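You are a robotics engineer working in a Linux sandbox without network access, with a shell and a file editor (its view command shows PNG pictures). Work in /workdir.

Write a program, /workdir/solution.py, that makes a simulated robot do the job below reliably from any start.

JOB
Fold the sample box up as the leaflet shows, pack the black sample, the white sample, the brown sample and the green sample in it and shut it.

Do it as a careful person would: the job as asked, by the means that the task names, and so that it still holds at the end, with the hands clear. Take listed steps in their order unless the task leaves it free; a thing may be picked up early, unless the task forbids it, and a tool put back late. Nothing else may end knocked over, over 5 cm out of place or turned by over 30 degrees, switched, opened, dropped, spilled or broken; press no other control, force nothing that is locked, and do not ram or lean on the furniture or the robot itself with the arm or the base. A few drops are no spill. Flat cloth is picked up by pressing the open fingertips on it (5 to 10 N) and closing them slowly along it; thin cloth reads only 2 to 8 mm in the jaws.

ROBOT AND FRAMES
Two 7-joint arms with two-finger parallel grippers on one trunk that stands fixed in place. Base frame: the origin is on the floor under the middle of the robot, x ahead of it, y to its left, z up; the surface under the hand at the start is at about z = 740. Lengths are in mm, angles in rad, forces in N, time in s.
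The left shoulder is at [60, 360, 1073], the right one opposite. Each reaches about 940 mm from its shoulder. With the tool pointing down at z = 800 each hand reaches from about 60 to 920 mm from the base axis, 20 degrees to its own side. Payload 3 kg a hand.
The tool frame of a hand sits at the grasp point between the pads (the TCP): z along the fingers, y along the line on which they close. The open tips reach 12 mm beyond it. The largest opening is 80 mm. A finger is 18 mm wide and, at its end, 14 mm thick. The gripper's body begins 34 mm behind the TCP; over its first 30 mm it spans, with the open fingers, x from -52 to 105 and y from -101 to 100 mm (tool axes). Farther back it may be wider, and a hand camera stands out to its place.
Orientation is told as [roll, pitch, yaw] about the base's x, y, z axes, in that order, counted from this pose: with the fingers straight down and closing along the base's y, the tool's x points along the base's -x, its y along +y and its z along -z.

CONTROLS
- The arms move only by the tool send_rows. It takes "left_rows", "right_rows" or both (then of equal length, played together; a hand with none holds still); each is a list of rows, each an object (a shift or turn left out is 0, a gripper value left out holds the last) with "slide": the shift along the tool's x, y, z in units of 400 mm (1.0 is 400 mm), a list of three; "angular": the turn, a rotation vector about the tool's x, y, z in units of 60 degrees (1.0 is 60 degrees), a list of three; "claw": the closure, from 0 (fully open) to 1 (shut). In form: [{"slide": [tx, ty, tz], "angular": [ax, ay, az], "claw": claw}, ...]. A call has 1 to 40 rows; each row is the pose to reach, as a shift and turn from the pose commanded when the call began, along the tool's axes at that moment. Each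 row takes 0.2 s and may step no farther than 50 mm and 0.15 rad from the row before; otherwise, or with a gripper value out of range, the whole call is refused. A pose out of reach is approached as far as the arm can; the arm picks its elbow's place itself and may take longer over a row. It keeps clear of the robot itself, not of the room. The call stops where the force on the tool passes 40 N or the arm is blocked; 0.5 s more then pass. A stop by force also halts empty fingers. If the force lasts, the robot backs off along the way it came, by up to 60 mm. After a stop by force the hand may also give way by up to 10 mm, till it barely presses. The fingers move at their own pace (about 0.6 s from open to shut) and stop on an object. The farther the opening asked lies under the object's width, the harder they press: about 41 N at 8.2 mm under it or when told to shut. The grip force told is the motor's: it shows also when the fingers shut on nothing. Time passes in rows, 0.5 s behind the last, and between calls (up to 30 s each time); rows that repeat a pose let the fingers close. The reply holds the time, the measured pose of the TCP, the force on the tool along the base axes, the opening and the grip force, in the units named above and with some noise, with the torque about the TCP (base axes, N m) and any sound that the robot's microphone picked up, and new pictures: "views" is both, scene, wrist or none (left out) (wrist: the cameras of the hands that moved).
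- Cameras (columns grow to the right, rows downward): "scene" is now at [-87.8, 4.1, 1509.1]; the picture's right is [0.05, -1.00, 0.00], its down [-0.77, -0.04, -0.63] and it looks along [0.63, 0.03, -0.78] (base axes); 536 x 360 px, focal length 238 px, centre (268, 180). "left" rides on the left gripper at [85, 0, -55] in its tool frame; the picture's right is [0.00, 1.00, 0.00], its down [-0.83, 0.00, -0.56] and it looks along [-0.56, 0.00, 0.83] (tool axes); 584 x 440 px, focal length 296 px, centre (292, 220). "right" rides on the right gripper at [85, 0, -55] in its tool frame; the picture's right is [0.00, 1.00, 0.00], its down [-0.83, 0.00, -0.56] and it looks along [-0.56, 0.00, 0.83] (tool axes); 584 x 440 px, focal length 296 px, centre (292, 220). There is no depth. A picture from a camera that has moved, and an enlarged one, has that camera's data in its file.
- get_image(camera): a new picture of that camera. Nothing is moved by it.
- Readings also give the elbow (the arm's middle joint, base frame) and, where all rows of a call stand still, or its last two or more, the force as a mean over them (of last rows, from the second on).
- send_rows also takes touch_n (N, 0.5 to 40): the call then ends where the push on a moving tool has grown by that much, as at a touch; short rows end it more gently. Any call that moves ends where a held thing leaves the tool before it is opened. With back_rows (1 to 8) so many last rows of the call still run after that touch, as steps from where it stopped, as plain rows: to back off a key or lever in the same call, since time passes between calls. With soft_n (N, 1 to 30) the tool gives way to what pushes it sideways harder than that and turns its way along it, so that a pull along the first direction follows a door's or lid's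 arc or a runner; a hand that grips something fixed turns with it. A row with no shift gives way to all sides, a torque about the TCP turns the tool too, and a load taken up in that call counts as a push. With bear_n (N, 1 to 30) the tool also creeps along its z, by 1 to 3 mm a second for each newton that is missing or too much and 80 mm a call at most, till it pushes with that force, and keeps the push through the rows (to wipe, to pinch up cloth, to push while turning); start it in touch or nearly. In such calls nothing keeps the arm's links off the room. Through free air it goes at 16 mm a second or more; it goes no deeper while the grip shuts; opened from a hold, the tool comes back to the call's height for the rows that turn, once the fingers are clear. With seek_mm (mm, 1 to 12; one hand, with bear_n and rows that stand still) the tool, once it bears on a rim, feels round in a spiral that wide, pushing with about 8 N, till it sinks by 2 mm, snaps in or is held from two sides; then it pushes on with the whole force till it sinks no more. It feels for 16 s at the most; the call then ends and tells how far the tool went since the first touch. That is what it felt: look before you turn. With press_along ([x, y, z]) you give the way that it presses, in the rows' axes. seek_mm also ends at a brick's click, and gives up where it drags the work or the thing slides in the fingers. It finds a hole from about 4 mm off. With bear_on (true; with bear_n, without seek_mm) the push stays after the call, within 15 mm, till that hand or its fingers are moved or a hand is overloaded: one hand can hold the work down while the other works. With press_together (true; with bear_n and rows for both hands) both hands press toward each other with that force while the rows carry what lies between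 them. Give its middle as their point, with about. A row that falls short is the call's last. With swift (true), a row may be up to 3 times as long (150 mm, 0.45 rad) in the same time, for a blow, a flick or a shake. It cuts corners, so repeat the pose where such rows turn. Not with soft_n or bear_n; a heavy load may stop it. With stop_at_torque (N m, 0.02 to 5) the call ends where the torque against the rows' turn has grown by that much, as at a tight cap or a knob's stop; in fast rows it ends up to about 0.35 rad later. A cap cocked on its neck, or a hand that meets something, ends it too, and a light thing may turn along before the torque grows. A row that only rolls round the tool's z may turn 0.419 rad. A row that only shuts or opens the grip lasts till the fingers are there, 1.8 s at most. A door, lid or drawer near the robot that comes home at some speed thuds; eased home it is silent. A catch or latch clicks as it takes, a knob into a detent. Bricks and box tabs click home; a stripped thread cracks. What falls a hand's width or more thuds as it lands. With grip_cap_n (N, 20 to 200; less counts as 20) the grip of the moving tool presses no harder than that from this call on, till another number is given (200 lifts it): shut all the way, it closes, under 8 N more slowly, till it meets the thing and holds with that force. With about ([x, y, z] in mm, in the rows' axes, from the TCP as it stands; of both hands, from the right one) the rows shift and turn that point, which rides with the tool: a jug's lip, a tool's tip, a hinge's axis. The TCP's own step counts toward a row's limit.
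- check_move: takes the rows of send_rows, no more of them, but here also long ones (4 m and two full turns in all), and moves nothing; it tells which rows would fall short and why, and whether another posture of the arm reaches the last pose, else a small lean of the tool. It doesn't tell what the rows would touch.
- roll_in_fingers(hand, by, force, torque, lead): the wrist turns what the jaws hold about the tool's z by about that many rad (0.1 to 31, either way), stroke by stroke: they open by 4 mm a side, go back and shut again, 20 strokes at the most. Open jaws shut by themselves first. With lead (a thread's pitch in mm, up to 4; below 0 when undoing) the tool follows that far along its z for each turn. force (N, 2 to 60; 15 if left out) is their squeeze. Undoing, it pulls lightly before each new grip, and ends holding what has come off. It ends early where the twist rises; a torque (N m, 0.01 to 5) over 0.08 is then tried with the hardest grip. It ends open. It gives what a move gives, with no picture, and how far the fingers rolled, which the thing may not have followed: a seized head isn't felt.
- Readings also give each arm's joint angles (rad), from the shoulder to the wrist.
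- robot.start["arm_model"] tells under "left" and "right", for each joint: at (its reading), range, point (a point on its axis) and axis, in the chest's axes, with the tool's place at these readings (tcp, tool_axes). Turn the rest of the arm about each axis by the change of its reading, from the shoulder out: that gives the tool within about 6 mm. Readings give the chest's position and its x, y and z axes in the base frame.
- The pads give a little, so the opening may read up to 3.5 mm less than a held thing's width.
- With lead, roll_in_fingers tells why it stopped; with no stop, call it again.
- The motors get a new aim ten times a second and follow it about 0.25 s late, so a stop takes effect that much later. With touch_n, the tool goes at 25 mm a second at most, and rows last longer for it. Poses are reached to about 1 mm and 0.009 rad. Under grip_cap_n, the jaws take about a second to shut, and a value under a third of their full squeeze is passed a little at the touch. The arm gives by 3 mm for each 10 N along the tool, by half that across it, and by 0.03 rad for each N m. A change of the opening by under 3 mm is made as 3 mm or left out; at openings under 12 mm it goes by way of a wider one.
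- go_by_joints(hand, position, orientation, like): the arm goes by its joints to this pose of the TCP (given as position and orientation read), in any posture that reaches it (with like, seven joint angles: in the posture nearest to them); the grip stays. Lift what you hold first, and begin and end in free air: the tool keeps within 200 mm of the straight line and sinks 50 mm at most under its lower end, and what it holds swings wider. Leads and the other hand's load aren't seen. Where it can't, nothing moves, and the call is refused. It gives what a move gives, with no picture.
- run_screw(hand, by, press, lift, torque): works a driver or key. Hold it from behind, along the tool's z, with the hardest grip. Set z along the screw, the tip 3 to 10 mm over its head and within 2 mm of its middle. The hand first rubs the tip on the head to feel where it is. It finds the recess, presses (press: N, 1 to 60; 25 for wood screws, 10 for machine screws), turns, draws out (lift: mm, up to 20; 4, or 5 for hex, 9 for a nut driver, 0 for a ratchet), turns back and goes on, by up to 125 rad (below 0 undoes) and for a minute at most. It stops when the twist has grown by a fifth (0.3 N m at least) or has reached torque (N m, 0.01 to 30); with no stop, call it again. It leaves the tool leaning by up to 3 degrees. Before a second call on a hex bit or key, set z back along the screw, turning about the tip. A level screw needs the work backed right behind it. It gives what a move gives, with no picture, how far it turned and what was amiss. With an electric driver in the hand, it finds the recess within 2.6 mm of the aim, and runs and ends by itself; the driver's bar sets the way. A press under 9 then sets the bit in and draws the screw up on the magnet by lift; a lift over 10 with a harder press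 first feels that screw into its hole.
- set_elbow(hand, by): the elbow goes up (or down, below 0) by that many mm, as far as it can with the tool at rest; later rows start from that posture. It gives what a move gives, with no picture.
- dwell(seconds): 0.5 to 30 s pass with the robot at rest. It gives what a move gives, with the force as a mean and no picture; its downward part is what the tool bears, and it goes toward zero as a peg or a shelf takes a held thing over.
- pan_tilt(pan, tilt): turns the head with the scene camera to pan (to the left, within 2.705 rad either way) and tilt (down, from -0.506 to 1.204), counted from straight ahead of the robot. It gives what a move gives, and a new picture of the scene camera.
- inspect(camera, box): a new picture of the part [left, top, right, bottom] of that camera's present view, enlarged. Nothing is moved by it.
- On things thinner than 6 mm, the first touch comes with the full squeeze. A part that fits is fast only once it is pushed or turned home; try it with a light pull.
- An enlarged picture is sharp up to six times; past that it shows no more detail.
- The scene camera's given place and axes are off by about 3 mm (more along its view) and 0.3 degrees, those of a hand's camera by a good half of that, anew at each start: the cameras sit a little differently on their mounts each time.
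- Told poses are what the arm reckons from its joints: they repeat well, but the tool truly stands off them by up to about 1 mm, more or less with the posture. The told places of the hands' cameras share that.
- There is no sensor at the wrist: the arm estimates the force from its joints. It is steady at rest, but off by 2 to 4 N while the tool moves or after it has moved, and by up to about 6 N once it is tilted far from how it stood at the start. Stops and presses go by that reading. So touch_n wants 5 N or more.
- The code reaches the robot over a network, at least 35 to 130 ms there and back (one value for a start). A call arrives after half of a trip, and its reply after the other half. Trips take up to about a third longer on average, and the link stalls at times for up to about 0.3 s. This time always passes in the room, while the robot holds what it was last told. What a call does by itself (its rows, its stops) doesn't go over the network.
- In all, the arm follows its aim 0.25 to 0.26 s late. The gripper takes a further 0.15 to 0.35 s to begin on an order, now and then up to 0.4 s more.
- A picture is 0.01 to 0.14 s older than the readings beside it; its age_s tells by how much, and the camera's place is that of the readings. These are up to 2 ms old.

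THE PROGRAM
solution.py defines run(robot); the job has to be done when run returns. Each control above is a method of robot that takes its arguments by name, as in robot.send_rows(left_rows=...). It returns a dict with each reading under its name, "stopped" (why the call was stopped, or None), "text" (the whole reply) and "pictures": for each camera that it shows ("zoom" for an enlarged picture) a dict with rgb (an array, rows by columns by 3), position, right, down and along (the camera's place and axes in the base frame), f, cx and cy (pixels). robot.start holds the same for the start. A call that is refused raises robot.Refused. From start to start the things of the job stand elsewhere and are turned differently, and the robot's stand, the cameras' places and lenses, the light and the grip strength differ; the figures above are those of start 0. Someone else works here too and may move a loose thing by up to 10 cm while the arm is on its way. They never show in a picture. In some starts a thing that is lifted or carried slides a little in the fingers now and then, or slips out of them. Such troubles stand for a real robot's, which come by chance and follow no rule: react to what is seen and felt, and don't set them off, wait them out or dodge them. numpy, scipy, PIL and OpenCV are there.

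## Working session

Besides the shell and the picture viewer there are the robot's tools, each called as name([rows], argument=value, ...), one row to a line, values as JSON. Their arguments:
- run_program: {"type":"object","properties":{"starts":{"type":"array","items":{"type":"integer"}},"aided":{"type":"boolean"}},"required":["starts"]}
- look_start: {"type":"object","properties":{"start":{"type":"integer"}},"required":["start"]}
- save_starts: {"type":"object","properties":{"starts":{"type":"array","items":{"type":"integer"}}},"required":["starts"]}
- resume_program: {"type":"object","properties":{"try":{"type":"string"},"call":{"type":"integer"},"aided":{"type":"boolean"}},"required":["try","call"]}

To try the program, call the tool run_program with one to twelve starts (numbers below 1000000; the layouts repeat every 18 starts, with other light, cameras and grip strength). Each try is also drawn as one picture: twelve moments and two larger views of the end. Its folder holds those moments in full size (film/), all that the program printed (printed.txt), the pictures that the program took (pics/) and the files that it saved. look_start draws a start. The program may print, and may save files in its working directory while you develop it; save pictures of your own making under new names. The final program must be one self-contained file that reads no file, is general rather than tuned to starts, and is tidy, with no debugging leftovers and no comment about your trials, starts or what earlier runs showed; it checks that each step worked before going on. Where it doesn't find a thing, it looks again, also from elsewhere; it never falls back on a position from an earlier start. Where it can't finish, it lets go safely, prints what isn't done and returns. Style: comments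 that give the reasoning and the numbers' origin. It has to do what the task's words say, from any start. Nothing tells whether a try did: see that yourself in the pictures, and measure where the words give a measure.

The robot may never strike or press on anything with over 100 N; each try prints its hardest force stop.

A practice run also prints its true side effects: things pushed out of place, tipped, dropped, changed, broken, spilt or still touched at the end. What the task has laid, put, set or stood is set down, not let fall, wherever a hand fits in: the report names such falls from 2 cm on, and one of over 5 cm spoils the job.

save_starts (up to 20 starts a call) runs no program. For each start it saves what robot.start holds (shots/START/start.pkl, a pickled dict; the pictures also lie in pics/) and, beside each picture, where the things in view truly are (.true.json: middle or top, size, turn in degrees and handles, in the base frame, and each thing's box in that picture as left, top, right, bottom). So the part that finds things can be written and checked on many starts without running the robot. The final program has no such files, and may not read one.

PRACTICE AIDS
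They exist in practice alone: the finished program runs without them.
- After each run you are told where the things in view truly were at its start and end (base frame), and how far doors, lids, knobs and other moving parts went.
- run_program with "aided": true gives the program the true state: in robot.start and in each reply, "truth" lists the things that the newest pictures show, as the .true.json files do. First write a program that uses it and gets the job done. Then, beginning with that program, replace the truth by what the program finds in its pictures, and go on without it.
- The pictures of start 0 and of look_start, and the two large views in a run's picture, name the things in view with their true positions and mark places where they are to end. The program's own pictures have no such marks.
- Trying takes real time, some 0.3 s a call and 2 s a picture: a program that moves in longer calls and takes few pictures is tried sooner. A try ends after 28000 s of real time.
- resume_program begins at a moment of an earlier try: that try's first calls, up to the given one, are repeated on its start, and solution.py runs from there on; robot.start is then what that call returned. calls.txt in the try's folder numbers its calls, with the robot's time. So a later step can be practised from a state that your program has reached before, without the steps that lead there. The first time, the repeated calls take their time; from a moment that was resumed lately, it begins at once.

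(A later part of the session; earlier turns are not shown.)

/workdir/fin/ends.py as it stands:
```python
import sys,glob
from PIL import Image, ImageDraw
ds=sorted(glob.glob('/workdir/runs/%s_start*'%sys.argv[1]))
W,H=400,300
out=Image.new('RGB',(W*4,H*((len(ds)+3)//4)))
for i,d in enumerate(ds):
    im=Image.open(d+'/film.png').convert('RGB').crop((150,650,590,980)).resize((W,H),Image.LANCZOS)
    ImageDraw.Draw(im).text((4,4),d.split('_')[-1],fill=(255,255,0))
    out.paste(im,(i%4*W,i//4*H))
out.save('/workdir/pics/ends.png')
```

```bash
cd /workdir; python3 fin/ends.py 107; ls fin; grep -n "def " fin/f6_job.py | head -100
```

```text
collect.py
ed.py
ends.py
ex.sh
f1_core.py
f2_model.py
f3_vision.py
f4_plan.py
f5_poses.py
f6_job.py
lay.py
layouts.json
lg.sh
lint.py
mk.py
mock.py
off.py
old
sh.sh
smp.sh
t1.py
t10.py
t11.py
t12.py
t13.py
t14.py
t15.py
t2.py
t3.py
t4.py
t5.py
t6.py
t7.py
t8.py
t9.py
tail.py
xl.sh
xs
12:    def __init__(self, robot, arms):
20:    def as_view(self, reply, key, camera):
23:    def turn_head(self, pan, tilt):
26:    def from_hand(self, side):
29:    def zoom(self, points):
36:    def overview(self):
40:    def box_views(self, box, hands=()):
45:    def look(self, hands=(), scan=(), loose=(), within=(0, 140, 400)):
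70:    def lid_print(self, view, lid):
78:    def find_blank(self):
89:    def look_around(self, colours):
119:    def home_of(self, colour):
125:    def sample_in(self, view, colour, near, reach, heights):
141:    def __init__(self, robot):
150:    def go(self, side, poses, **options):
153:    def go_both(self, ways, **options):
157:    def go_freely(self, side, poses, step=5, newtons=12, **options):
161:    def where(self, side):
164:    def lag(self, side):
167:    def way_out(self, side, pose):
187:    def ways_out(self, poses):
195:        def room(plan):
203:    def lift(self, side, height=HOVER):
208:    def park(self):
220:    def is_out(self, side):
223:    def unwind(self, side):
232:    def withdraw(self, sides):
244:    def take_posture(self, side):
256:    def come(self, poses):
265:    def lower(self, side, pose):
271:    def pin(self, side, pose):
285:    def get_ready(self):
304:    def calibrate(self):
327:    def viewpoint(self, yaw):
339:    def steps_left(self):
356:    def unpacked(self):
359:    def do(self):
382:    def let_go(self):
399:    def make_room(self):
417:    def room_at(self, step, box):
420:    def vet(self, choices, box):
429:    def arms_manage(self, step, box):
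440:    def standing_sides(self):
443:    def slide(self, steps):
468:    def drag(self, hand, grip, way):
479:    def crease_step(self, name, worker, rim, pin, peak, seconds, aim, leeway):
482:        def work():
507:    def side_step(self, side, worker, v):
513:    def flap_step(self, worker):
519:    def wing_step(self, side):
525:    def seat(self, side, rim, newtons):
531:        def felt():
557:    def raise_rim(self, side, rim):
565:        def on_arc(angle, radius):
573:    def bend(self, side, rim, peak, seconds):
587:    def ears_step(self, side):
593:        def look():
598:        def work():
624:    def bend_ear(self, side, end, start, peak):
631:    def right_up(self, side):
633:        def pose(u):
641:    def front_step(self, worker):
649:        def work():
662:    def raise_strip(self, side, rim):
673:            def on_arc(angle, radius):
684:    def roll_front(self, worker, rim):
690:        def pushing(where, lean=0):
693:        def astride(where, lean, opening):
696:        def push(poses, hold=0):
700:        def look(held, free):
741:    def lock_front(self, worker, rim, guard):
750:        def rock(lean):
778:    def pack_step(self, colour):
783:    def pack(self, colour):
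797:    def fetch(self, colour):
816:    def locate(self, colour):
834:    def take(self, grip):
849:    def put_in(self, colour):
883:    def lay_back(self, grip):
889:    def feel_down(self, side, way, lowest):
896:    def set_down(self, side, lowest):
902:    def shut_step(self):
911:    def carry(self, states, **options):
915:    def shut(self):
925:    def swing_lid(self, wall, lid):
943:    def press_lid(self):
959:    def check_lid(self):
968:        def agreement(lid):
975:def run(robot):
```

View /workdir/pics/ends.png

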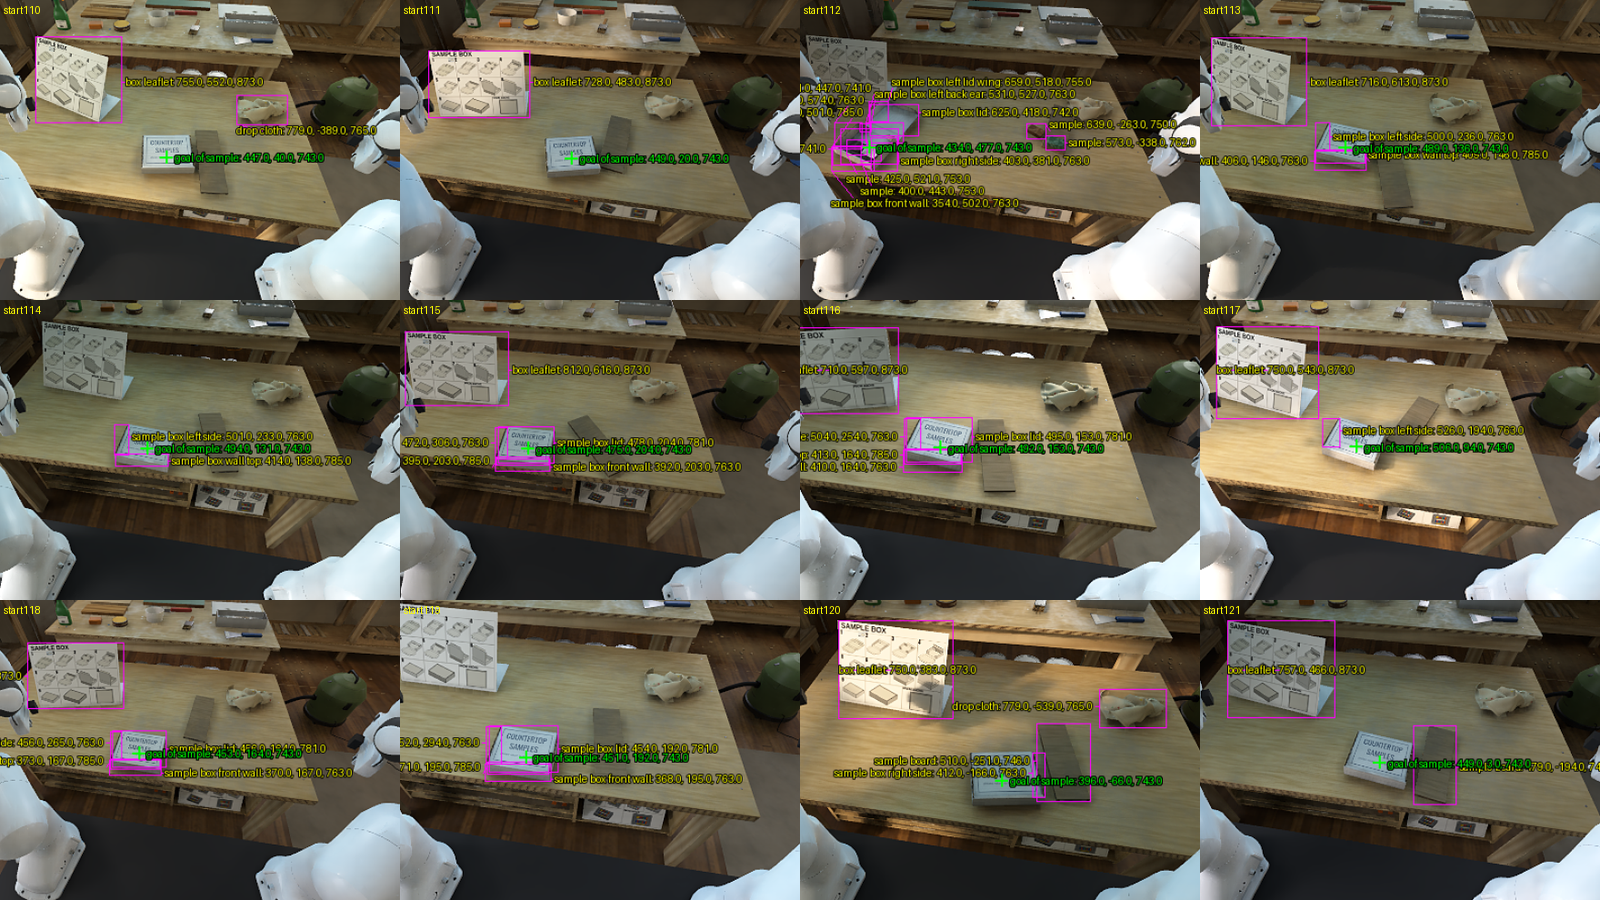

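```bash
cd /workdir/fin; sed -n 1,400p f6_job.py
```

```text
# --------------------------------------------------------------------------- the job

ALL_STEPS = ("left side", "right side", "right ears", "left ears", "front wall", "flap",
             "right wing", "left wing", *(f"{colour} sample" for colour in COLOURS), "lid")


class Eyes:
    """Takes the pictures and keeps track of the box and of what stands about it."""

    def __init__(self, robot, arms):
        self.robot, self.arms = robot, arms
        self.errors = {camera: np.zeros(8) for camera in ("scene", "left", "right")}
        self.head = self.box = None
        self.wood = {}
        self.angles = dict.fromkeys(PANELS, 0.0)
        self.around = Surroundings()

    def as_view(self, reply, key, camera):
        return View(reply["pictures"][key], camera, self.errors[camera], limb_spheres(self.arms))

    def turn_head(self, pan, tilt):
        self.head = self.as_view(self.robot.pan_tilt(pan=pan, tilt=tilt), "scene", "scene")

    def from_hand(self, side):
        return self.as_view(self.robot.get_image(camera=NAME[side]), NAME[side], NAME[side])

    def zoom(self, points):
        pixels = np.clip(self.head.project(np.asarray(points, float)), 0, self.head.size)
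        part = [*pixels.min(0).tolist(), *pixels.max(0).tolist()]
        if min(part[2] - part[0], part[3] - part[1]) < 10:
            raise Trouble("what is looked for lies outside the head camera's view")
        return self.as_view(self.robot.inspect(camera="scene", box=part), "zoom", "scene")

    def overview(self):
        corners = grid((190, 1000), (-450, 750), [TABLE])
        return self.zoom(np.vstack([corners, (900, 300, TABLE + LEAFLET[2])]))

    def box_views(self, box, hands=()):
        marks = folded_marks(self.angles)[0][::10]
        near = marks[:, None] + grid((-30, 30), (-30, 30), (0, 30))
        return [self.zoom(box.to_base(near.reshape(-1, 3)))] + [self.from_hand(s) for s in hands]

    def look(self, hands=(), scan=(), loose=(), within=(0, 140, 400)):
        """Find the box near its last place, else farther about.  The panels in `scan` are sought
        at every angle, those in `loose` near their last.  A right fit finds over 0.7 of the
        edges, or less where faces lie in shade; a wrong one stays under a half."""
        best = (0,)
        for reach in within:
            box, angles = self.box, dict(self.angles)
            if reach:
                box = search_box(self.overview(), box, angles,
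                                 places_around(box.place, reach, 14, reach / 3, 6))
            views = self.box_views(box, hands)
            box = fit_box(views, box, angles, reaches=(10, 6, 4))[0]
            for name in scan:
                family = [name, *(child for child in children(name) if child not in scan)]
                angles[name] = scan_angle(views, box, angles, name, family)
            box, angles, share = fit_box(views, box, angles, [*scan, *loose],
                                         reaches=(5, 3, 2.5, 2.5))
            best = max(best, (share, box, angles, views), key=lambda fit: fit[0])
            if best[0] > (0.53 if reach else 0.7):
                break
        if best[0] <= 0.53:
            raise Trouble("the box is not to be seen in the shape that it should have")
        _, self.box, self.angles, views = best
        return views

    def lid_print(self, view, lid):
        """The fine pattern of the print on the lid's front half, were the lid at this angle."""
        points = [(u, *lid_point(90, lid, along, -CARD / 2))
                  for along in range(70, 150) for u in span(90, 2)]
        light = view.read(view.logs[..., 1], self.box.to_base(points)).reshape(80, -1)
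        pattern = np.nan_to_num(light[2:] - light[:-2])
        return pattern / (np.linalg.norm(pattern) + 1e-9)

    def find_blank(self):
        view = self.overview()
        anywhere = grid(np.arange(260, 860, 16), np.arange(-400, 600, 16), np.arange(-180, 180, 6))
        self.box = search_box(view, Frame(520, 100, -90), self.angles, anywhere)
        self.look()
        self.around.edge = find_table_edge(view, self.box.origin[0] - 60)
        for view in (view, self.from_hand(RIGHT)):
            # Most of the table is bare, so the median is the wood's colour in that camera.
            table = self.around.edge.to_base(grid(np.arange(30, 550, 10), span(500, 10), [0]))
            self.wood[view.camera] = np.nanmedian(view.read(view.logs, table), 0)

    def look_around(self, colours):
        """Find the leaflet, the board and those samples that are not yet packed."""
        view, around = self.overview(), self.around
        places = (places_around(around.leaflet.place, 130, 13, 20, 5) if around.leaflet else
                  grid(np.arange(450, 1100, 16), np.arange(-600, 900, 16), span(45, 5) - 90))
        leaflet, score = find_leaflet(view, places)
        if score > 0.15:
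            around.leaflet = leaflet
        if len(colours) > 2:
            places = (places_around(around.board.place, 130, 13, 32, 8) if around.board else
                      grid(np.arange(280, 920, 16), span(600, 16), np.arange(-180, 180, 8)))
            board, score = find_board(view, colour_maps(view, self.wood), colours, places)
            if score > 0.55:
                around.board = board
        if not around.leaflet or not around.board:
            raise Trouble("the leaflet or the sample board is not to be seen")
        around.samples = {}
        close = colours and self.zoom(around.board.to_base(grid((-90, 90), (-190, 190), [20])))
        for colour in colours:
            home = self.home_of(colour).origin
            sample = self.sample_in(close, colour, home, 21, [BOARD[2]])
            if not sample:
                # One that was moved lies near its home, one that slipped on the way to the box.
                middle = (home + self.box.origin) / 2
                reach = np.abs(home - middle).max() + 130
                wide = self.zoom(middle + grid((-reach, reach), (-reach, reach), [0]))
                sample = self.sample_in(wide, colour, middle, reach, [CARD])
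            if sample:
                around.samples[colour] = sample

    def home_of(self, colour):
        """A sample's place in the row on the board."""
        board = self.around.board
        x, y, _ = board.to_base(place_on_board(colour))
        return Frame(x, y, board.yaw, BOARD[2])

    def sample_in(self, view, colour, near, reach, heights):
        """The sample within this reach, lying at one of these heights, or None.  Shadows and
        corners of the box score up to a half."""
        likeness = colour_maps(view, self.wood)[colour]
        places = places_around(near * (1, 1, 0), reach, 7, 90, 15)
        sample, score = max((find_sample(view, likeness, height, places) for height in heights),
                            key=lambda found: found[1])
        return sample if score > 0.55 else None


class Job:
    # Parked hands leave the table in view of the head, and the elbows stand out so that the
    # wrists can pass each other.  The posture is the same for both (mirrored) arms.
    PARK = {side: own_side_pose(side, 400, 560, 190, 60) for side in SIDES}
    POSTURE = (-2.46, 0.63, 1.85, 2.67, -0.83, 0.87, -0.98)

    def __init__(self, robot):
        self.robot, self.arms = robot, Arms(robot)
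        self.eyes = Eyes(robot, self.arms)
        self.finished = set()
        self.elbows = {}
        self.busy_with = None

    # ----------------------------------------------------------------- moving about the box

    def go(self, side, poses, **options):
        return self.go_both({side: poses}, **options)

    def go_both(self, ways, **options):
        return self.arms.move({side: [self.eyes.box.pose(pose) for pose in way]
                               for side, way in ways.items()}, **options)

    def go_freely(self, side, poses, step=5, newtons=12, **options):
        if self.go(side, poses, step=step, touch_n=newtons, **options):
            raise Trouble(f"the {NAME[side]} hand met something on its way")

    def where(self, side):
        return self.eyes.box.to_own(self.arms.pose(side).point)

    def lag(self, side):
        return self.arms.lag(side) @ self.eyes.box.axes

    def way_out(self, side, pose):
        """From the parking place to a pose.  The hand swings round its arm's base, which keeps it
        off the robot's body, and then goes outward; it swings farther first if that takes it past
        the leaflet with more room."""
        base, park = shoulder(side), self.PARK[side]
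        radius, start = polar(park.point - base)
        yaws = hand_yaw(side, park.axes), hand_yaw(side, pose.axes)
        ways = []
        for extra in (0, 8, 16, 24):
            end = polar(pose.point - base)[1] + side * extra
            way = [Pose(vec(*base[:2] + radius * ray(start + share * (end - start)),
                            park.point[2] + share / 2 * (pose.point[2] - park.point[2])),
                        pointing_down(np.interp(share, (0, 1), yaws)), pose.gap)
                   for share in (1 / 3, 2 / 3, 1)]
            leg = [hand_spheres(pose._replace(point=point - TABLE * UP))
                   for point in np.linspace(way[-1].point, pose.point, 12)]
            room = self.eyes.around.gap(np.vstack(leg), np.zeros((1, 3)))[0]
            ways.append((min(room, AMPLE) - extra / 8, way + [pose]))
        return max(ways, key=lambda one: one[0])[1]

    def ways_out(self, poses):
        """The ways of one hand or both.  The one that has to reach farther goes ahead, unless the
        hands then come closer on the way than they are at its end."""
        ways = {side: self.way_out(side, pose) for side, pose in poses.items()}
        if len(ways) == 1:
            return ways
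        enough = min(hands_apart(*poses.values()) - 2, AMPLE)

        def room(plan):
            rows = cut_up(self.PARK, plan, 30, 0.2)
            return min(enough, *map(hands_apart, rows[LEFT], rows[RIGHT]))

        order = sorted(ways, key=lambda side: polar(poses[side].point - shoulder(side))[0])
        return max((in_step({**ways, late: [self.PARK[late]] * wait + ways[late]})
                    for wait in (1, 2, 4) for late in order), key=room)

    def lift(self, side, height=HOVER):
        point, axes, _ = self.arms.aim[side]
        if point[2] < TABLE + height - 5:
            self.arms.move({side: [Pose(vec(*point[:2], TABLE + height), axes)]}, step=20)

    def park(self):
        self.arms.ease_off()
        try:
            self.withdraw(SIDES)
        except Trouble:
            # One arm may be in the other's way: whichever can leave goes first.
            for side in SIDES * 2:
                with contextlib.suppress(Trouble):
                    self.withdraw([side])
            for side in filter(self.is_out, SIDES):
                self.unwind(side)

    def is_out(self, side):
        return np.linalg.norm(self.arms.aim[side].point - self.PARK[side].point) > 20

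    def unwind(self, side):
        """An arm with a joint at its end gets away by its joints alone.  On such a way the hand
        may sink by 50, so it first rises as far as it can."""
        with contextlib.suppress(Trouble):
            self.lift(side, 280)
        if self.arms.pose(side).point[2] < TABLE + 115:
            raise Trouble(f"the {NAME[side]} arm is stuck")
        self.take_posture(side)

    def withdraw(self, sides):
        out = list(filter(self.is_out, sides))
        for side in out:
            self.lift(side)
        if out:
            ways = self.ways_out({side: self.arms.aim[side] for side in out})
            self.arms.move({side: way[-2::-1] + [self.PARK[side]] for side, way in ways.items()})
        # The elbows wander with every round trip.
        for side in out:
            if np.linalg.norm(self.arms.reading(side, "elbow") - self.elbows[side]) > 35:
                self.take_posture(side)

    def take_posture(self, side):
        """The robot finds no way to this posture from some poses, so others are tried too."""
        for other in ((400, 560, 190, 60), (450, 480, 300, 30), (380, 420, 330, 80), None):
            try:
                self.arms.by_joints(side, self.PARK[side].point, 60 * side, self.POSTURE)
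                break
            except self.robot.Refused:
                if not other:
                    raise
                self.arms.move({side: [own_side_pose(side, *other)]})
        self.elbows[side] = self.arms.reading(side, "elbow")

    def come(self, poses):
        """Bring the parked hands above these poses, and see that the box is still there."""
        box = self.eyes.box
        above = {side: box.pose(raised(pose)) for side, pose in poses.items()}
        self.arms.move(self.ways_out(above))
        self.eyes.look(hands=poses)
        if self.eyes.box.distance(box) > 10:
            raise Trouble("the box has been moved")

    def lower(self, side, pose):
        """Go over a pose and down to it, feeling the way from the walls' height on."""
        self.lift(side, 70)
        self.go(side, [raised(pose, 70), raised(pose, 62)], step=30)
        self.go_freely(side, [pose])

    def pin(self, side, pose):
        """Hold the card down, hard enough that it does not slide while a crease is bent."""
        self.lower(side, pose)
        # The arm may stand 3 mm off what it was told, and pressing has to begin in touch.
        idle, depth = self.arms.force(side)[2], self.where(side)[2] - (TIP + CARD - 2)
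        for _ in range(4):
            self.go(side, [pose._replace(point=pose.point - depth * UP)], step=1.2)
            if self.arms.force(side)[2] - idle > 4:
                return self.arms.bear(side, 28)
            depth += 1.5
        raise Trouble("the card was not felt under the fingers")

    # ----------------------------------------------------------------- getting ready

    def get_ready(self):
        self.arms.move({side: [own_side_pose(side, 440, 340, 280, 60)] for side in SIDES})
        for side in SIDES:
            self.take_posture(side)
        for pan, tilt in ((0.15, 0.87), (0.3, 0.8), (-0.1, 0.95)):
            self.eyes.turn_head(pan, tilt)
            try:
                self.eyes.find_blank()
                self.eyes.look_around(COLOURS)
                break
            except Trouble as trouble:
                print("Looking again:", trouble)
        else:
            raise Trouble("the things of the job were not found")
        for _ in range(3):
            if self.calibrate():
                return
        raise Trouble("the cameras do not agree on where the box is")

    def calibrate(self):
        """Each hand looks at the flat blank twice, turned far in between.  The error of its
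        camera's mount turns along while the blank does not, which tells the two apart; the arms
        and the head camera are then matched to each other by the blank."""
        eyes = self.eyes
        box, views = eyes.box, []
        for side in SIDES:
            for yaw in (-10 * side, 130 * side):
                pose = self.viewpoint(yaw)
                way = [pose] if self.is_out(side) else self.way_out(side, pose)
                self.arms.move({side: way}, hold=2)
                views.append(eyes.from_hand(side))
            self.park()
        views += eyes.look()
        if eyes.box.distance(box) > 3:
            eyes.look_around(COLOURS)
            return False
        eyes.box, _, share = fit_box(views, eyes.box, eyes.angles, cameras=list(eyes.errors),
                                     reaches=(12, 12, 8, 8, 5, 5, 3, 2.5, 2.5))
        self.arms.offset = {side: vec(*eyes.errors[NAME[side]][6:], 0) for side in SIDES}
        self.arms.aim = {side: self.arms.pose(side) for side in SIDES}
        return share > 0.7

    def viewpoint(self, yaw):
        """Over the floor, as low as the leaflet lets the hand turn there."""
        middle = self.eyes.box.origin
        turning = grid(middle[:1], middle[1:2], np.arange(0, 360, 20))
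        for height in (140, 200, 260, 310):
            spheres = hand_spheres(Pose(height * UP, FINGERS_DOWN))
            if self.eyes.around.gap(spheres, turning).min() > 2 * AMPLE:
                break
        return Pose(middle + height * UP, pointing_down(yaw), 0)

    # ----------------------------------------------------------------- the order of work

    def steps_left(self):
        """For each step that is still to do, the ways to do it, the preferred one first."""
        flat = [side for side in SIDES if f"{NAME[side]} side" not in self.finished]
        sides = [self.side_step(side, side, v) for v in (-15, -45, 20) for side in flat]
        if len(flat) == 2:
            # The flat blank offers no hold, so one side must go up however the blank is turned,
            # by the hand that is nearer to it.
            nearer = -1 if sin(self.eyes.box.yaw) > 0 else 1
            sides = [self.side_step(side, nearer * side, v)._replace(yaws=ANY_YAW)
                     for v in (-15, -45, 20) for side in flat]
        steps = [sides, [self.ears_step(RIGHT)], [self.ears_step(LEFT)],
                 [self.front_step(RIGHT), self.front_step(LEFT)],
                 [self.flap_step(RIGHT), self.flap_step(LEFT)],
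                 [self.wing_step(RIGHT)], [self.wing_step(LEFT)],
                 [self.pack_step(colour) for colour in self.unpacked()[:1]], [self.shut_step()]]
        return [choices for choices in steps if choices and choices[0].name not in self.finished]

    def unpacked(self):
        return [colour for colour in COLOURS if f"{colour} sample" not in self.finished]

    def do(self):
        failures = Counter()
        while self.steps_left():
            name = self.steps_left()[0][0].name
            try:
                self.park()
                # A step that broke off has left its panels at some angle.
                self.eyes.look(scan=self.busy_with.bends if self.busy_with else ())
                self.eyes.look_around(self.unpacked())
                self.busy_with = self.make_room()
                self.busy_with.work()
                self.finished.add(self.busy_with.name)
                self.busy_with = None
            except (Trouble, self.robot.Refused) as trouble:
                failures[name] += 1
                print(f"Trouble with the {name}: {trouble}")
                if failures[name] > 4:
                    raise Trouble(f"the {name} failed five times") from trouble
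                if isinstance(trouble, OutOfReach) and self.busy_with:
                    self.eyes.around.strike_off(self.busy_with, self.eyes.box)
                self.let_go()
        self.park()

    def let_go(self):
        """Free the hands after a step that broke off.  One that pins goes last: without it, a bent
        panel would push the box away from the other."""
        for side in sorted(SIDES, key=lambda side: side in self.arms.pressing):
            with contextlib.suppress(Trouble):
                if side in self.arms.pressing:
                    self.arms.ease_off()
                elif self.arms.holds_sample(side):
                    self.set_down(side, TABLE + GRIP_HEIGHT - 3)
                elif 1 < self.arms.opening(side) < 36:
                    # Card between the jaws would be lifted along.
                    self.arms.set_gap(side, self.arms.opening(side) + 21)
                # Half bent panels may stand higher than the walls.
                self.lift(side, 130)

    # ----------------------------------------------------------------- sliding the box

    def make_room(self):
        """Slide the box until the next step has room, and return that step."""
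```

```bash
cd /workdir/fin; sed -n 770,1000p f6_job.py
```

```text
        if self.arms.clicks == clicks:
            raise Trouble("the tabs did not click")
        self.eyes.angles.update({"front wall": 90, "wall top": 80, "inner wall": 99,
                                 "left front ear": 90, "right front ear": 90})
        self.eyes.look(hands=[worker], loose=["left side", "right side", "front wall"])

    # ----------------------------------------------------------------- packing

    def pack_step(self, colour):
        # A full box is heavy to slide by one wall, so it is only packed where it can be shut too.
        return Step(f"{colour} sample", lambda: self.pack(colour),
                    {RIGHT: [slot_pose(other, 17) for other in COLOURS]}, then=self.shut_step())

    def pack(self, colour):
        try:
            grip = self.fetch(colour)
        except OutOfReach as trouble:
            # Sliding the box would not help here.
            raise Trouble(trouble) from trouble
        try:
            if grip:
                self.put_in(colour)
        except Trouble:
            if self.arms.holds_sample(RIGHT):
                self.lay_back(grip)
            raise

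    def fetch(self, colour):
        """Take a sample by its long sides and return that grip.  One that slipped or was moved
        may lie too close to a wall or to another for that; it is first taken by its ends and laid
        back on the board.  Returns None if it can only be left lying in the box."""
        eyes = self.eyes
        for by_ends in (False, True, False):
            sample = self.locate(colour)
            # In the box there is less room for the fingers than on the board.
            inside = (np.abs(eyes.box.to_own(sample.origin)[:2]) < 90).all()
            grip = grip_pose(colour, sample, 80 if by_ends else 53 if inside else 60)
            if self.take(grip):
                if not by_ends:
                    return grip
                eyes.around.samples[colour] = eyes.home_of(colour)
                self.lay_back(grip_pose(colour, eyes.home_of(colour), 80))
            self.lift(RIGHT)
        if not lies_packed(sample, eyes.box, self.unpacked()[1:]):
            raise Trouble("there is no room for the fingers beside it")

    def locate(self, colour):
        """A sample as the hand's camera sees it from above: where the head saw it, else wherever
        it may have stayed or fallen."""
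        eyes = self.eyes
        spots = [eyes.around.samples.get(colour), eyes.home_of(colour)]
        spots += [Frame(*eyes.box.to_base((u, 15, 0))[:2], eyes.box.yaw) for u in (200, 40)]
        for spot in filter(None, spots):
            for _ in range(3):
                self.arms.move({RIGHT: [survey_pose(colour, spot)]}, hold=1)
                view = eyes.from_hand(RIGHT)
                sample = eyes.sample_in(view, colour, spot.origin, 140, [BOARD[2], CARD])
                if not sample:
                    break
                if np.linalg.norm((sample.origin - spot.origin)[:2]) < 15:
                    return sample
                spot = sample
        raise Trouble("it is not to be seen")

    def take(self, grip):
        """Lower the open fingers around a sample and shut them, unless they meet something."""
        arms = self.arms
        arms.move({RIGHT: [raised(grip, TABLE + 100), raised(grip, TABLE + 62)]}, step=30)
        grip = grip._replace(point=grip.point + arms.lag(RIGHT) * (1, 1, 0))
        arms.move({RIGHT: [raised(grip, TABLE + 58), grip]}, step=5, touch_n=10)
        # Half the sample's height between the fingers is enough to hold it.
        if arms.pose(RIGHT).point[2] > grip.point[2] + 8:
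            return False
        arms.set_gap(RIGHT, 0, grip_cap_n=200)
        if not arms.holds_sample(RIGHT):
            arms.set_gap(RIGHT, min(max(arms.opening(RIGHT) + 8, 53), 80))
            raise Trouble("the fingers did not close on its sides")
        return True

    def put_in(self, colour):
        arms, eyes = self.arms, self.eyes
        point, axes, _ = raised(arms.aim[RIGHT], TABLE + CARRY)
        arms.move({RIGHT: [Pose(point, axes)]}, step=15, holding=True)
        over, way = slot_pose(colour, CARRY), []
        if self.where(RIGHT)[0] > 150:
            # Sideways out of the row on the board, and into the box along its own row: so it
            # never hangs over another sample.
            gate = eyes.box.pose(over._replace(point=vec(150, *over.point[1:])))
            along = axes[:, 0] * (1, 1, 0)
            aside = point + along * np.clip((gate.point - point) @ along, -75, 75)
            far, bearing = polar(aside - shoulder(RIGHT))
            aside[:2] -= max(far - UPRIGHT_REACH, 0) * ray(bearing)
            way = [Pose(aside, axes), gate]
        for _ in range(3):
            box = eyes.box
            arms.move({RIGHT: way + [box.pose(over)]}, step=30, holding=True)
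            eyes.look(hands=[RIGHT])
            if eyes.box.distance(box) < 10:
                break
            way = []
        # Down to just over the other samples, and on with the arm's lag taken out.
        if self.go(RIGHT, [slot_pose(colour, CARRY - 6), slot_pose(colour, 42)], step=5, touch_n=6,
                   holding=True) or not arms.holds_sample(RIGHT):
            raise Trouble("it did not go down between the walls")
        slot = slot_pose(colour, 38)
        slot = eyes.box.pose(slot._replace(point=slot.point + self.lag(RIGHT) * (1, 1, 0)))
        floor = TABLE + CARD + GRIP_HEIGHT
        self.feel_down(RIGHT, [slot], floor - 4)
        if arms.pose(RIGHT).point[2] > floor + 13 or not arms.holds_sample(RIGHT):
            raise Trouble("it did not go down to the floor")
        self.finished.add(f"{colour} sample")
        arms.set_gap(RIGHT, SAMPLE[1] + 4.5)

    def lay_back(self, grip):
        self.lift(RIGHT, CARRY)
        self.arms.move({RIGHT: [raised(grip._replace(gap=None), TABLE + CARRY)]}, step=30,
                       holding=True)
        self.set_down(RIGHT, grip.point[2] - 3)

    def feel_down(self, side, way, lowest):
        """Lower a sample from the end of this way until it rests.  A stop comes a third of a
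        second late, so stone is set down at 10 mm a second."""
        point, axes, _ = way[-1]
        self.arms.move({side: way + [Pose(vec(*point[:2], lowest), axes)]}, step=2, touch_n=6,
                       holding=True)

    def set_down(self, side, lowest):
        self.feel_down(side, [self.arms.aim[side]._replace(gap=None)], lowest)
        self.arms.set_gap(side, min(self.arms.opening(side) + 9, 80))

    # ----------------------------------------------------------------- shutting

    def shut_step(self):
        hands = {side: [wing_pose(side, *state) for state in
                        ((0, 0, 128), (20, 4, 94), (45, 9, 94), (87, 30, 94), (87, 76, 110))]
                 for side in SIDES}
        hands[LEFT] += [aside_pose(LEFT), lid_top_pose(50), lid_top_pose(90)]
        hands[RIGHT].append(aside_pose(RIGHT))
        # The hands lean toward the shoulders, which folds the arms tighter than in other steps.
        return Step("lid", self.shut, hands, FLOOR_CORNERS, ["back wall", "lid"], (-108, -72), 330)

    def carry(self, states, **options):
        return self.go_both({side: [wing_pose(side, *state) for state in states] for side in SIDES},
                            **options)

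    def shut(self):
        angles = self.eyes.angles
        # After a try that failed, the wings may be in already.
        if angles["back wall"] + angles["lid"] < 160:
            self.swing_lid(angles["back wall"], angles["lid"])
        else:
            self.come({side: aside_pose(side) for side in SIDES})
        self.press_lid()
        self.check_lid()

    def swing_lid(self, wall, lid):
        """Both hands squeeze the wings in and carry the lid over by them, so that the wings go down
        inside the sides.  The back wall rises first; the lid's own crease follows by a fifth."""
        wide = 107 + 35 * cos(min(self.eyes.angles[f"{NAME[side]} wing"] for side in SIDES))
        beside = {side: wing_pose(side, wall, lid, wide) for side in SIDES}
        self.come(beside)
        self.go_both({side: [raised(pose, 62)] for side, pose in beside.items()}, step=30)
        if self.carry([(wall, lid, wide)], step=5, touch_n=12):
            raise Trouble("a hand met something beside the wings")
        self.carry([(wall, lid, 94)], step=4)
        upright, over = (85, max(lid, 17), 94), (87, max(lid, 48), 94)
        self.carry([*np.linspace((wall, lid, 94), upright, 20)[1:],
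                    *np.linspace(upright, over, 7)[1:]], step=10)
        if self.carry(np.linspace(over, (87, 78, 94), 7)[1:], step=8, touch_n=10):
            raise Trouble("a wing did not go in")
        self.carry([(87, 78, 96), (87, 76, 110)], step=6)
        self.go_both({side: [aside_pose(side)] for side in SIDES}, step=12)

    def press_lid(self):
        self.go(LEFT, [lid_top_pose(50)])
        self.go(LEFT, [lid_top_pose(60), lid_top_pose(72)], step=5)
        self.go(LEFT, [lid_top_pose(81), lid_top_pose(90), lid_top_pose(92)], step=5, touch_n=10)
        if self.where(LEFT)[2] > lid_top_pose(87).point[2]:
            # The flap stands on the front wall: ease off and push it in.
            self.go(LEFT, [lid_top_pose(72)], step=5)
            self.go(RIGHT, [flap_push_pose(-130, 100), flap_push_pose(-100, 64)])
            self.go(RIGHT, [flap_push_pose(-69, 64)], step=5, touch_n=8)
            self.go(LEFT, [lid_top_pose(81)], step=5, touch_n=10)
            self.go(RIGHT, [flap_push_pose(-100, 80), flap_push_pose(-130, 110)])
            self.go(LEFT, [lid_top_pose(90), lid_top_pose(92)], step=5, touch_n=12)
            if self.where(LEFT)[2] > lid_top_pose(87).point[2]:
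                raise Trouble("it does not go down")
        self.arms.wait(10)      # the creases lose some of their spring

    def check_lid(self):
        """The finger has felt the lid down.  It has stayed so if its print does not move.  The
        arm may hide the print from the head, so the hand's camera is asked too."""
        eyes = self.eyes
        held = [eyes.lid_print(view, 92) for view in eyes.box_views(eyes.box, [LEFT])]
        self.lift(LEFT, 130)
        self.arms.wait(5)
        views = eyes.box_views(eyes.box, [LEFT])

        def agreement(lid):
            return np.vdot(held, [eyes.lid_print(view, lid) for view in views])

        if max(range(94, 60, -1), key=agreement) < 86:
            raise Trouble("it does not stay shut")


def run(robot):
    job = Job(robot)
    try:
        job.get_ready()
        job.do()
    except (Trouble, robot.Refused) as trouble:
        left = [name for name in ALL_STEPS if name not in job.finished]
        print(f"Stopped: {trouble}.  Not done: {', '.join(left)}.")
        try:
            job.let_go()
            job.park()
        except (Trouble, robot.Refused) as further:
            print("The hands could not be parked:", further)
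```

```bash
cd /workdir/fin; sed -n 1,110p f3_vision.py; grep -n "def " f3_vision.py
```

```text
# --------------------------------------------------------------------------- seeing

class View:
    """A picture and its camera.  `error` is how the camera truly sits on its mount (a shift and
    a rotation vector in its own axes) and how far in x and y its arm stands off what it reckons.
    What the spheres in `limbs` may hide is left out."""

    def __init__(self, picture, camera, error, limbs):
        self.camera, self.error = camera, error
        self.position = vec(*picture["position"])
        self.axes = np.column_stack([picture[key] for key in ("right", "down", "along")])
        self.focal, self.centre = picture["f"], vec(picture["cx"], picture["cy"])
        smooth = cv2.GaussianBlur(np.asarray(picture["rgb"], np.float32), (0, 0), 0.7)
        self.size = vec(smooth.shape[1], smooth.shape[0])
        self.blue = np.ascontiguousarray(smooth[..., 2])
        self.logs = np.log(smooth + 6)
        self.logs[self.hidden(limbs)] = np.nan
        # White card is far bluer than wood, in sun and in shade alike.
        self.paleness = self.logs[..., 2] - self.logs[..., 0]

    def hidden(self, limbs):
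        width, height = self.size.astype(int)
        pixels = grid(np.arange(2, height, 4), np.arange(2, width, 4))[:, ::-1]
        sight = np.column_stack([(pixels - self.centre) / self.focal, np.ones(len(pixels))])
        sight /= np.linalg.norm(sight, axis=1, keepdims=True)
        centres = (limbs[:, :3] - self.eye()) @ self.axes
        tangents = (centres ** 2).sum(1) - limbs[:, 3] ** 2
        apart = tangents > 25 ** 2          # not the spheres about the camera itself
        hit = (sight @ centres[apart].T > np.sqrt(tangents[apart])).any(1)
        hit = hit.reshape(-1, len(range(2, width, 4))).astype(np.uint8)
        mask = cv2.resize(hit, (width, height), interpolation=cv2.INTER_NEAREST) > 0
        mask[:3] = mask[-3:] = mask[:, :3] = mask[:, -3:] = True
        return mask

    def eye(self):
        return self.position + self.axes @ self.error[:3] + (*self.error[6:], 0)

    def project(self, points):
        axes = self.axes @ Rotation.from_rotvec(self.error[3:6], degrees=True).as_matrix()
        own = (points - self.eye().astype(points.dtype)) @ axes.astype(points.dtype)
        return self.centre + self.focal * own[..., :2] / np.maximum(own[..., 2:], 1)

    def pixel_size(self, points):
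        return np.maximum((points - self.position) @ self.axes[:, 2], 1) / self.focal

    def read(self, image, points):
        """An image's values at these points of the room; NaN where they are not in sight."""
        pixels = np.clip(self.project(points), 0, self.size - 1).astype(int)
        return image[pixels[..., 1], pixels[..., 0]]

    def shows(self, points):
        return np.isfinite(self.read(self.paleness, points))


def best_place(score, places):
    scores = in_parts(score, places)
    return places[np.argmax(scores)], float(scores.max())


def places_around(place, reach, step, swing, turn):
    return place + grid(span(reach, step), span(reach, step), span(swing, turn))


def outline_score(view, image, points, outward, width):
    """Scores places from 0 to 1 by how much higher the image is inside an outline than outside.
    The pairs of points lie at mixed distances up to `width`, which gives the score a peak."""
    apart = outward * width * np.resize((1, 0.4, 0.7, 0.2), len(points))[:, None]

    def score(places):
        inside, outside = (view.read(image, placed(points + s * apart, places)) for s in (-1, 1))
        return np.nan_to_num(np.clip(inside - outside, -0.3, 0.3)).mean(1) / 0.3
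    return score


def find_outline(view, points, outward, places):
    """The best of the coarse places for a white outline, sharpened on finer grids."""
    few = slice(None, None, max(1, len(points) // 60))
    place, _ = best_place(outline_score(view, view.paleness, points[few], outward[few], 24), places)
    for width, reach, step, swing, turn in ((14, 30, 6, 8, 2), (8, 8, 2, 2, 0.5)):
        place, score = best_place(outline_score(view, view.paleness, points, outward, width),
                                  places_around(place, reach, step, swing, turn))
    return Frame(*place), score


def draw_box(view, box, angles):
    """Where the view should show white card (1), as against table or the brown cut edges (0),
    at twice the picture's size."""
    canvas = np.zeros(2 * view.size[::-1].astype(int), np.uint8)
    motions, eye, layers = hinge_motions(angles), box.to_own(view.eye()), []
    for name, panel in PANELS.items():
        axes, shift = motions[name]
        own_eye = (eye - shift) @ axes
        shapes = [([(*a, 0), (*b, 0), (*b, CARD), (*a, CARD)], not cut)
                  for owner, a, b, out, cut in BORDERS
                  if owner == name and (own_eye[:2] - a) @ out > 0]
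        if not 0 < own_eye[2] < CARD:
            shapes.append(([(*corner, CARD * (own_eye[2] > 0)) for corner in panel.outline], True))
        middle = axes @ vec(*np.mean(panel.outline, 0), CARD / 2) + shift
        # Lying panels first, then standing ones from far to near, then those that lie on top.
        order = (int(middle[2] > 5) + int(middle[2] > 38), -np.linalg.norm(middle - eye))
        shapes = [(np.array(shape) @ axes.T + shift, white) for shape, white in shapes]
        layers.append((order, shapes))
    for _, shapes in sorted(layers, key=lambda layer: layer[0]):
        for corners, white in shapes:
            corners = box.to_base(corners)
            if view.pixel_size(corners).min() * view.focal > 15:
                pixels = np.clip(2 * view.project(corners) - 0.5, -2e4, 2e4)
                cv2.fillPoly(canvas, [np.round(16 * pixels).astype(np.int32)], int(white), shift=4)
10:    def __init__(self, picture, camera, error, limbs):
23:    def hidden(self, limbs):
37:    def eye(self):
40:    def project(self, points):
45:    def pixel_size(self, points):
48:    def read(self, image, points):
53:    def shows(self, points):
57:def best_place(score, places):
62:def places_around(place, reach, step, swing, turn):
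66:def outline_score(view, image, points, outward, width):
71:    def score(places):
77:def find_outline(view, points, outward, places):
87:def draw_box(view, box, angles):
114:def expected_edges(view, box, angles, width=1.0):
125:    def white(where):
135:def find_edges(view, pixels, normals, reach):
154:def edge_votes(views, box, angles, panels=PANELS):
167:def fit_box(views, box, angles, loose=(), cameras=(), reaches=(10, 6, 4, 2.5, 2.5)):
179:    def unpack(values):
184:    def misses(values, matches):
218:def scan_angle(views, box, angles, name, panels):
226:def search_box(view, guess, angles, places):
237:def find_leaflet(view, places):
250:def find_table_edge(view, inside):
267:def colour_maps(view, wood):
273:    def ramp(value, none, full):
284:def find_board(view, maps, colours, places):
289:    def score(candidates):
298:def top_score(view, likeness, height, places):
307:def rim_score(view, height, width, places):
321:def find_sample(view, likeness, height, places):
324:    def score(width):
```

```bash
cd /workdir/fin; awk '/^def colour_maps/,0' f3_vision.py; grep -n -A22 "^def grip_pose" f5_poses.py; grep -n -A16 "^def slot_pose" f5_poses.py;  grep -n -B3 -A3 "^CARRY" f5_poses.py
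```

```text
def colour_maps(view, wood):
    """How much each pixel looks like each sample, from 0 to 1.  Colours count relative to the
    table's wood, which takes out the light's and the camera's cast; each ramp lies between the
    sample's own value and that of the board, the wood or the card."""
    red, green, blue = np.moveaxis(view.logs - wood[view.camera], -1, 0)

    def ramp(value, none, full):
        return np.clip((value - none) / (full - none), 0, 1)

    greenish = ramp(green - red, 0.2, 0.36)
    neutral = ramp(blue - green, 0.08, 0.2) * (1 - greenish)
    return {"black": neutral * ramp(green, -0.15, -0.55),
            "white": neutral * ramp(green, -0.7, -0.3),
            "brown": ramp(red - blue, 0.06, 0.22) * ramp(green, 0, -0.3),
            "green": greenish}


def find_board(view, maps, colours, places):
    """The board by the row of samples that lies on it."""
    top = grid(span(27, 13.5), span(14, 14), [BOARD[2] + SAMPLE[2]])[::2]
    slots = {colour: top + place_on_board(colour) for colour in colours}

    def score(candidates):
        return sum(np.nan_to_num(view.read(maps[colour], placed(points, candidates))).mean(1)
                   for colour, points in slots.items()) / len(slots)

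    place, _ = best_place(score, places)
    place, best = best_place(score, places_around(place, 16, 4, 8, 2))
    return Frame(*place), best


def top_score(view, likeness, height, places):
    """From 0 to 1, how far a sample's top at these places has the colour, and is veined: along
    points 7 apart, the brightness bends by a tenth on stone, and hardly at all on card."""
    points = placed(grid(span(15, 7.5), span(28, 7), [height + SAMPLE[2]])[:, (1, 0, 2)], places)
    rough = np.nan_to_num(np.abs(np.diff(view.read(view.logs[..., 1], points), 2)))
    return (np.nan_to_num(view.read(likeness, points)).mean(1)
            * np.minimum(np.median(rough, 1) / 0.1, 1))


def rim_score(view, height, width, places):
    """From 0 to 1, how far each edge of the top is a step in some colour, up or down.  One weak
    edge costs little, a missing one much: a shaded face may have almost the colour of the top."""
    steps = []
    for out in (vec(1, 0, 0), vec(-1, 0, 0), vec(0, 1, 0), vec(0, -1, 0)):
        rim = (out / 2 + np.linspace(-0.45, 0.45, 20)[:, None] * np.cross(UP, out) + UP) * SAMPLE
        apart = out * width * np.resize((1, 0.4, 0.7, 0.2), len(rim))[:, None]
        inside, outside = (view.read(view.logs, placed(rim + height * UP + s * apart, places))
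                           for s in (-1, 1))
        step = np.nan_to_num(np.clip(inside - outside, -0.3, 0.3)).mean(1) / 0.3
        steps.append(np.abs(step).max(1))
    return np.mean(np.sqrt(steps), 0) ** 2


def find_sample(view, likeness, height, places):
    """The best of these places for a sample that lies flat at this height, sharpened on finer
    grids, and its score."""
    def score(width):
        return lambda part: (top_score(view, likeness, height, part)
                             * rim_score(view, height, width, part))

    coloured = in_parts(lambda part: top_score(view, likeness, height, part), places)
    places = places[np.argsort(-coloured)[:3000]]
    found = []
    for place in places[np.argsort(-score(12)(places))[:4]]:
        for width, reach, step, swing, turn in ((7, 6, 2, 12, 4), (3.5, 2, 0.7, 3, 1)):
            place, best = best_place(score(width), places_around(place, reach, step, swing, turn))
        found.append((Frame(*place, height), best))
    return max(found, key=lambda one: one[1])
114:def grip_pose(colour, sample, gap):
115-    """The hand across a sample, or along it if the gap allows, in the base frame.  Each degree
116-    of lean adds 3.5 to its reach, and lowers one fingertip."""
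117-    point = sample.origin + GRIP_HEIGHT * UP
118-    if gap > SAMPLE[0]:
119-        axes = pointing_down(wrap(sample.yaw + 90, 45, 180))
120-    else:
121-        axes = pointing_down(wrap(sample.yaw, 90, 180))
122-        point -= OFF_MIDDLE * np.sign(SLOTS[colour][0]) * axes[:, 0]
123-    far, bearing = polar(point - shoulder(RIGHT))
124-    lean = np.clip((far - UPRIGHT_REACH) / 3.5, 0, 15)
125-    return Pose(point + (gap / 2 + FINGER / 2) * sin(lean) * UP,
126-                turned((sin(bearing), -cos(bearing), 0), lean) @ axes, gap)
127-
128-
129-def survey_pose(colour, sample):
130-    """The hand's camera nearly straight over a sample.  Seen aslant, its faces blur its outline
131-    and its polished top mirrors the lamps."""
132-    axes = grip_pose(colour, sample, 60).axes
133-    return Pose(vec(*sample.place[:2], TABLE + 100) - 35 * axes[:, 0], axes, 60)
134-
135-
136-def lies_packed(sample, box, others):
145:def slot_pose(colour, height):
146-    u, v = SLOTS[colour]
147-    return Pose(vec(u - OFF_MIDDLE * np.sign(u), v, height), tool_axes((1, 0, 0)))
107-SLOTS = dict(zip(COLOURS, ((-41, -20), (41, -20), (-41, 48), (41, 48))))
108-OFF_MIDDLE = 5.0
109-GRIP_HEIGHT = 14.5      # of the TCP over a sample's foot: the tips stay 2.5 above what it lies on
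110:CARRY = 44 + 12 + GRIP_HEIGHT       # a sample travels low, 12 over the walls
111-UPRIGHT_REACH = 790.0   # from the shoulder, with the fingers straight down; check_move allows 795
112-
113-
```

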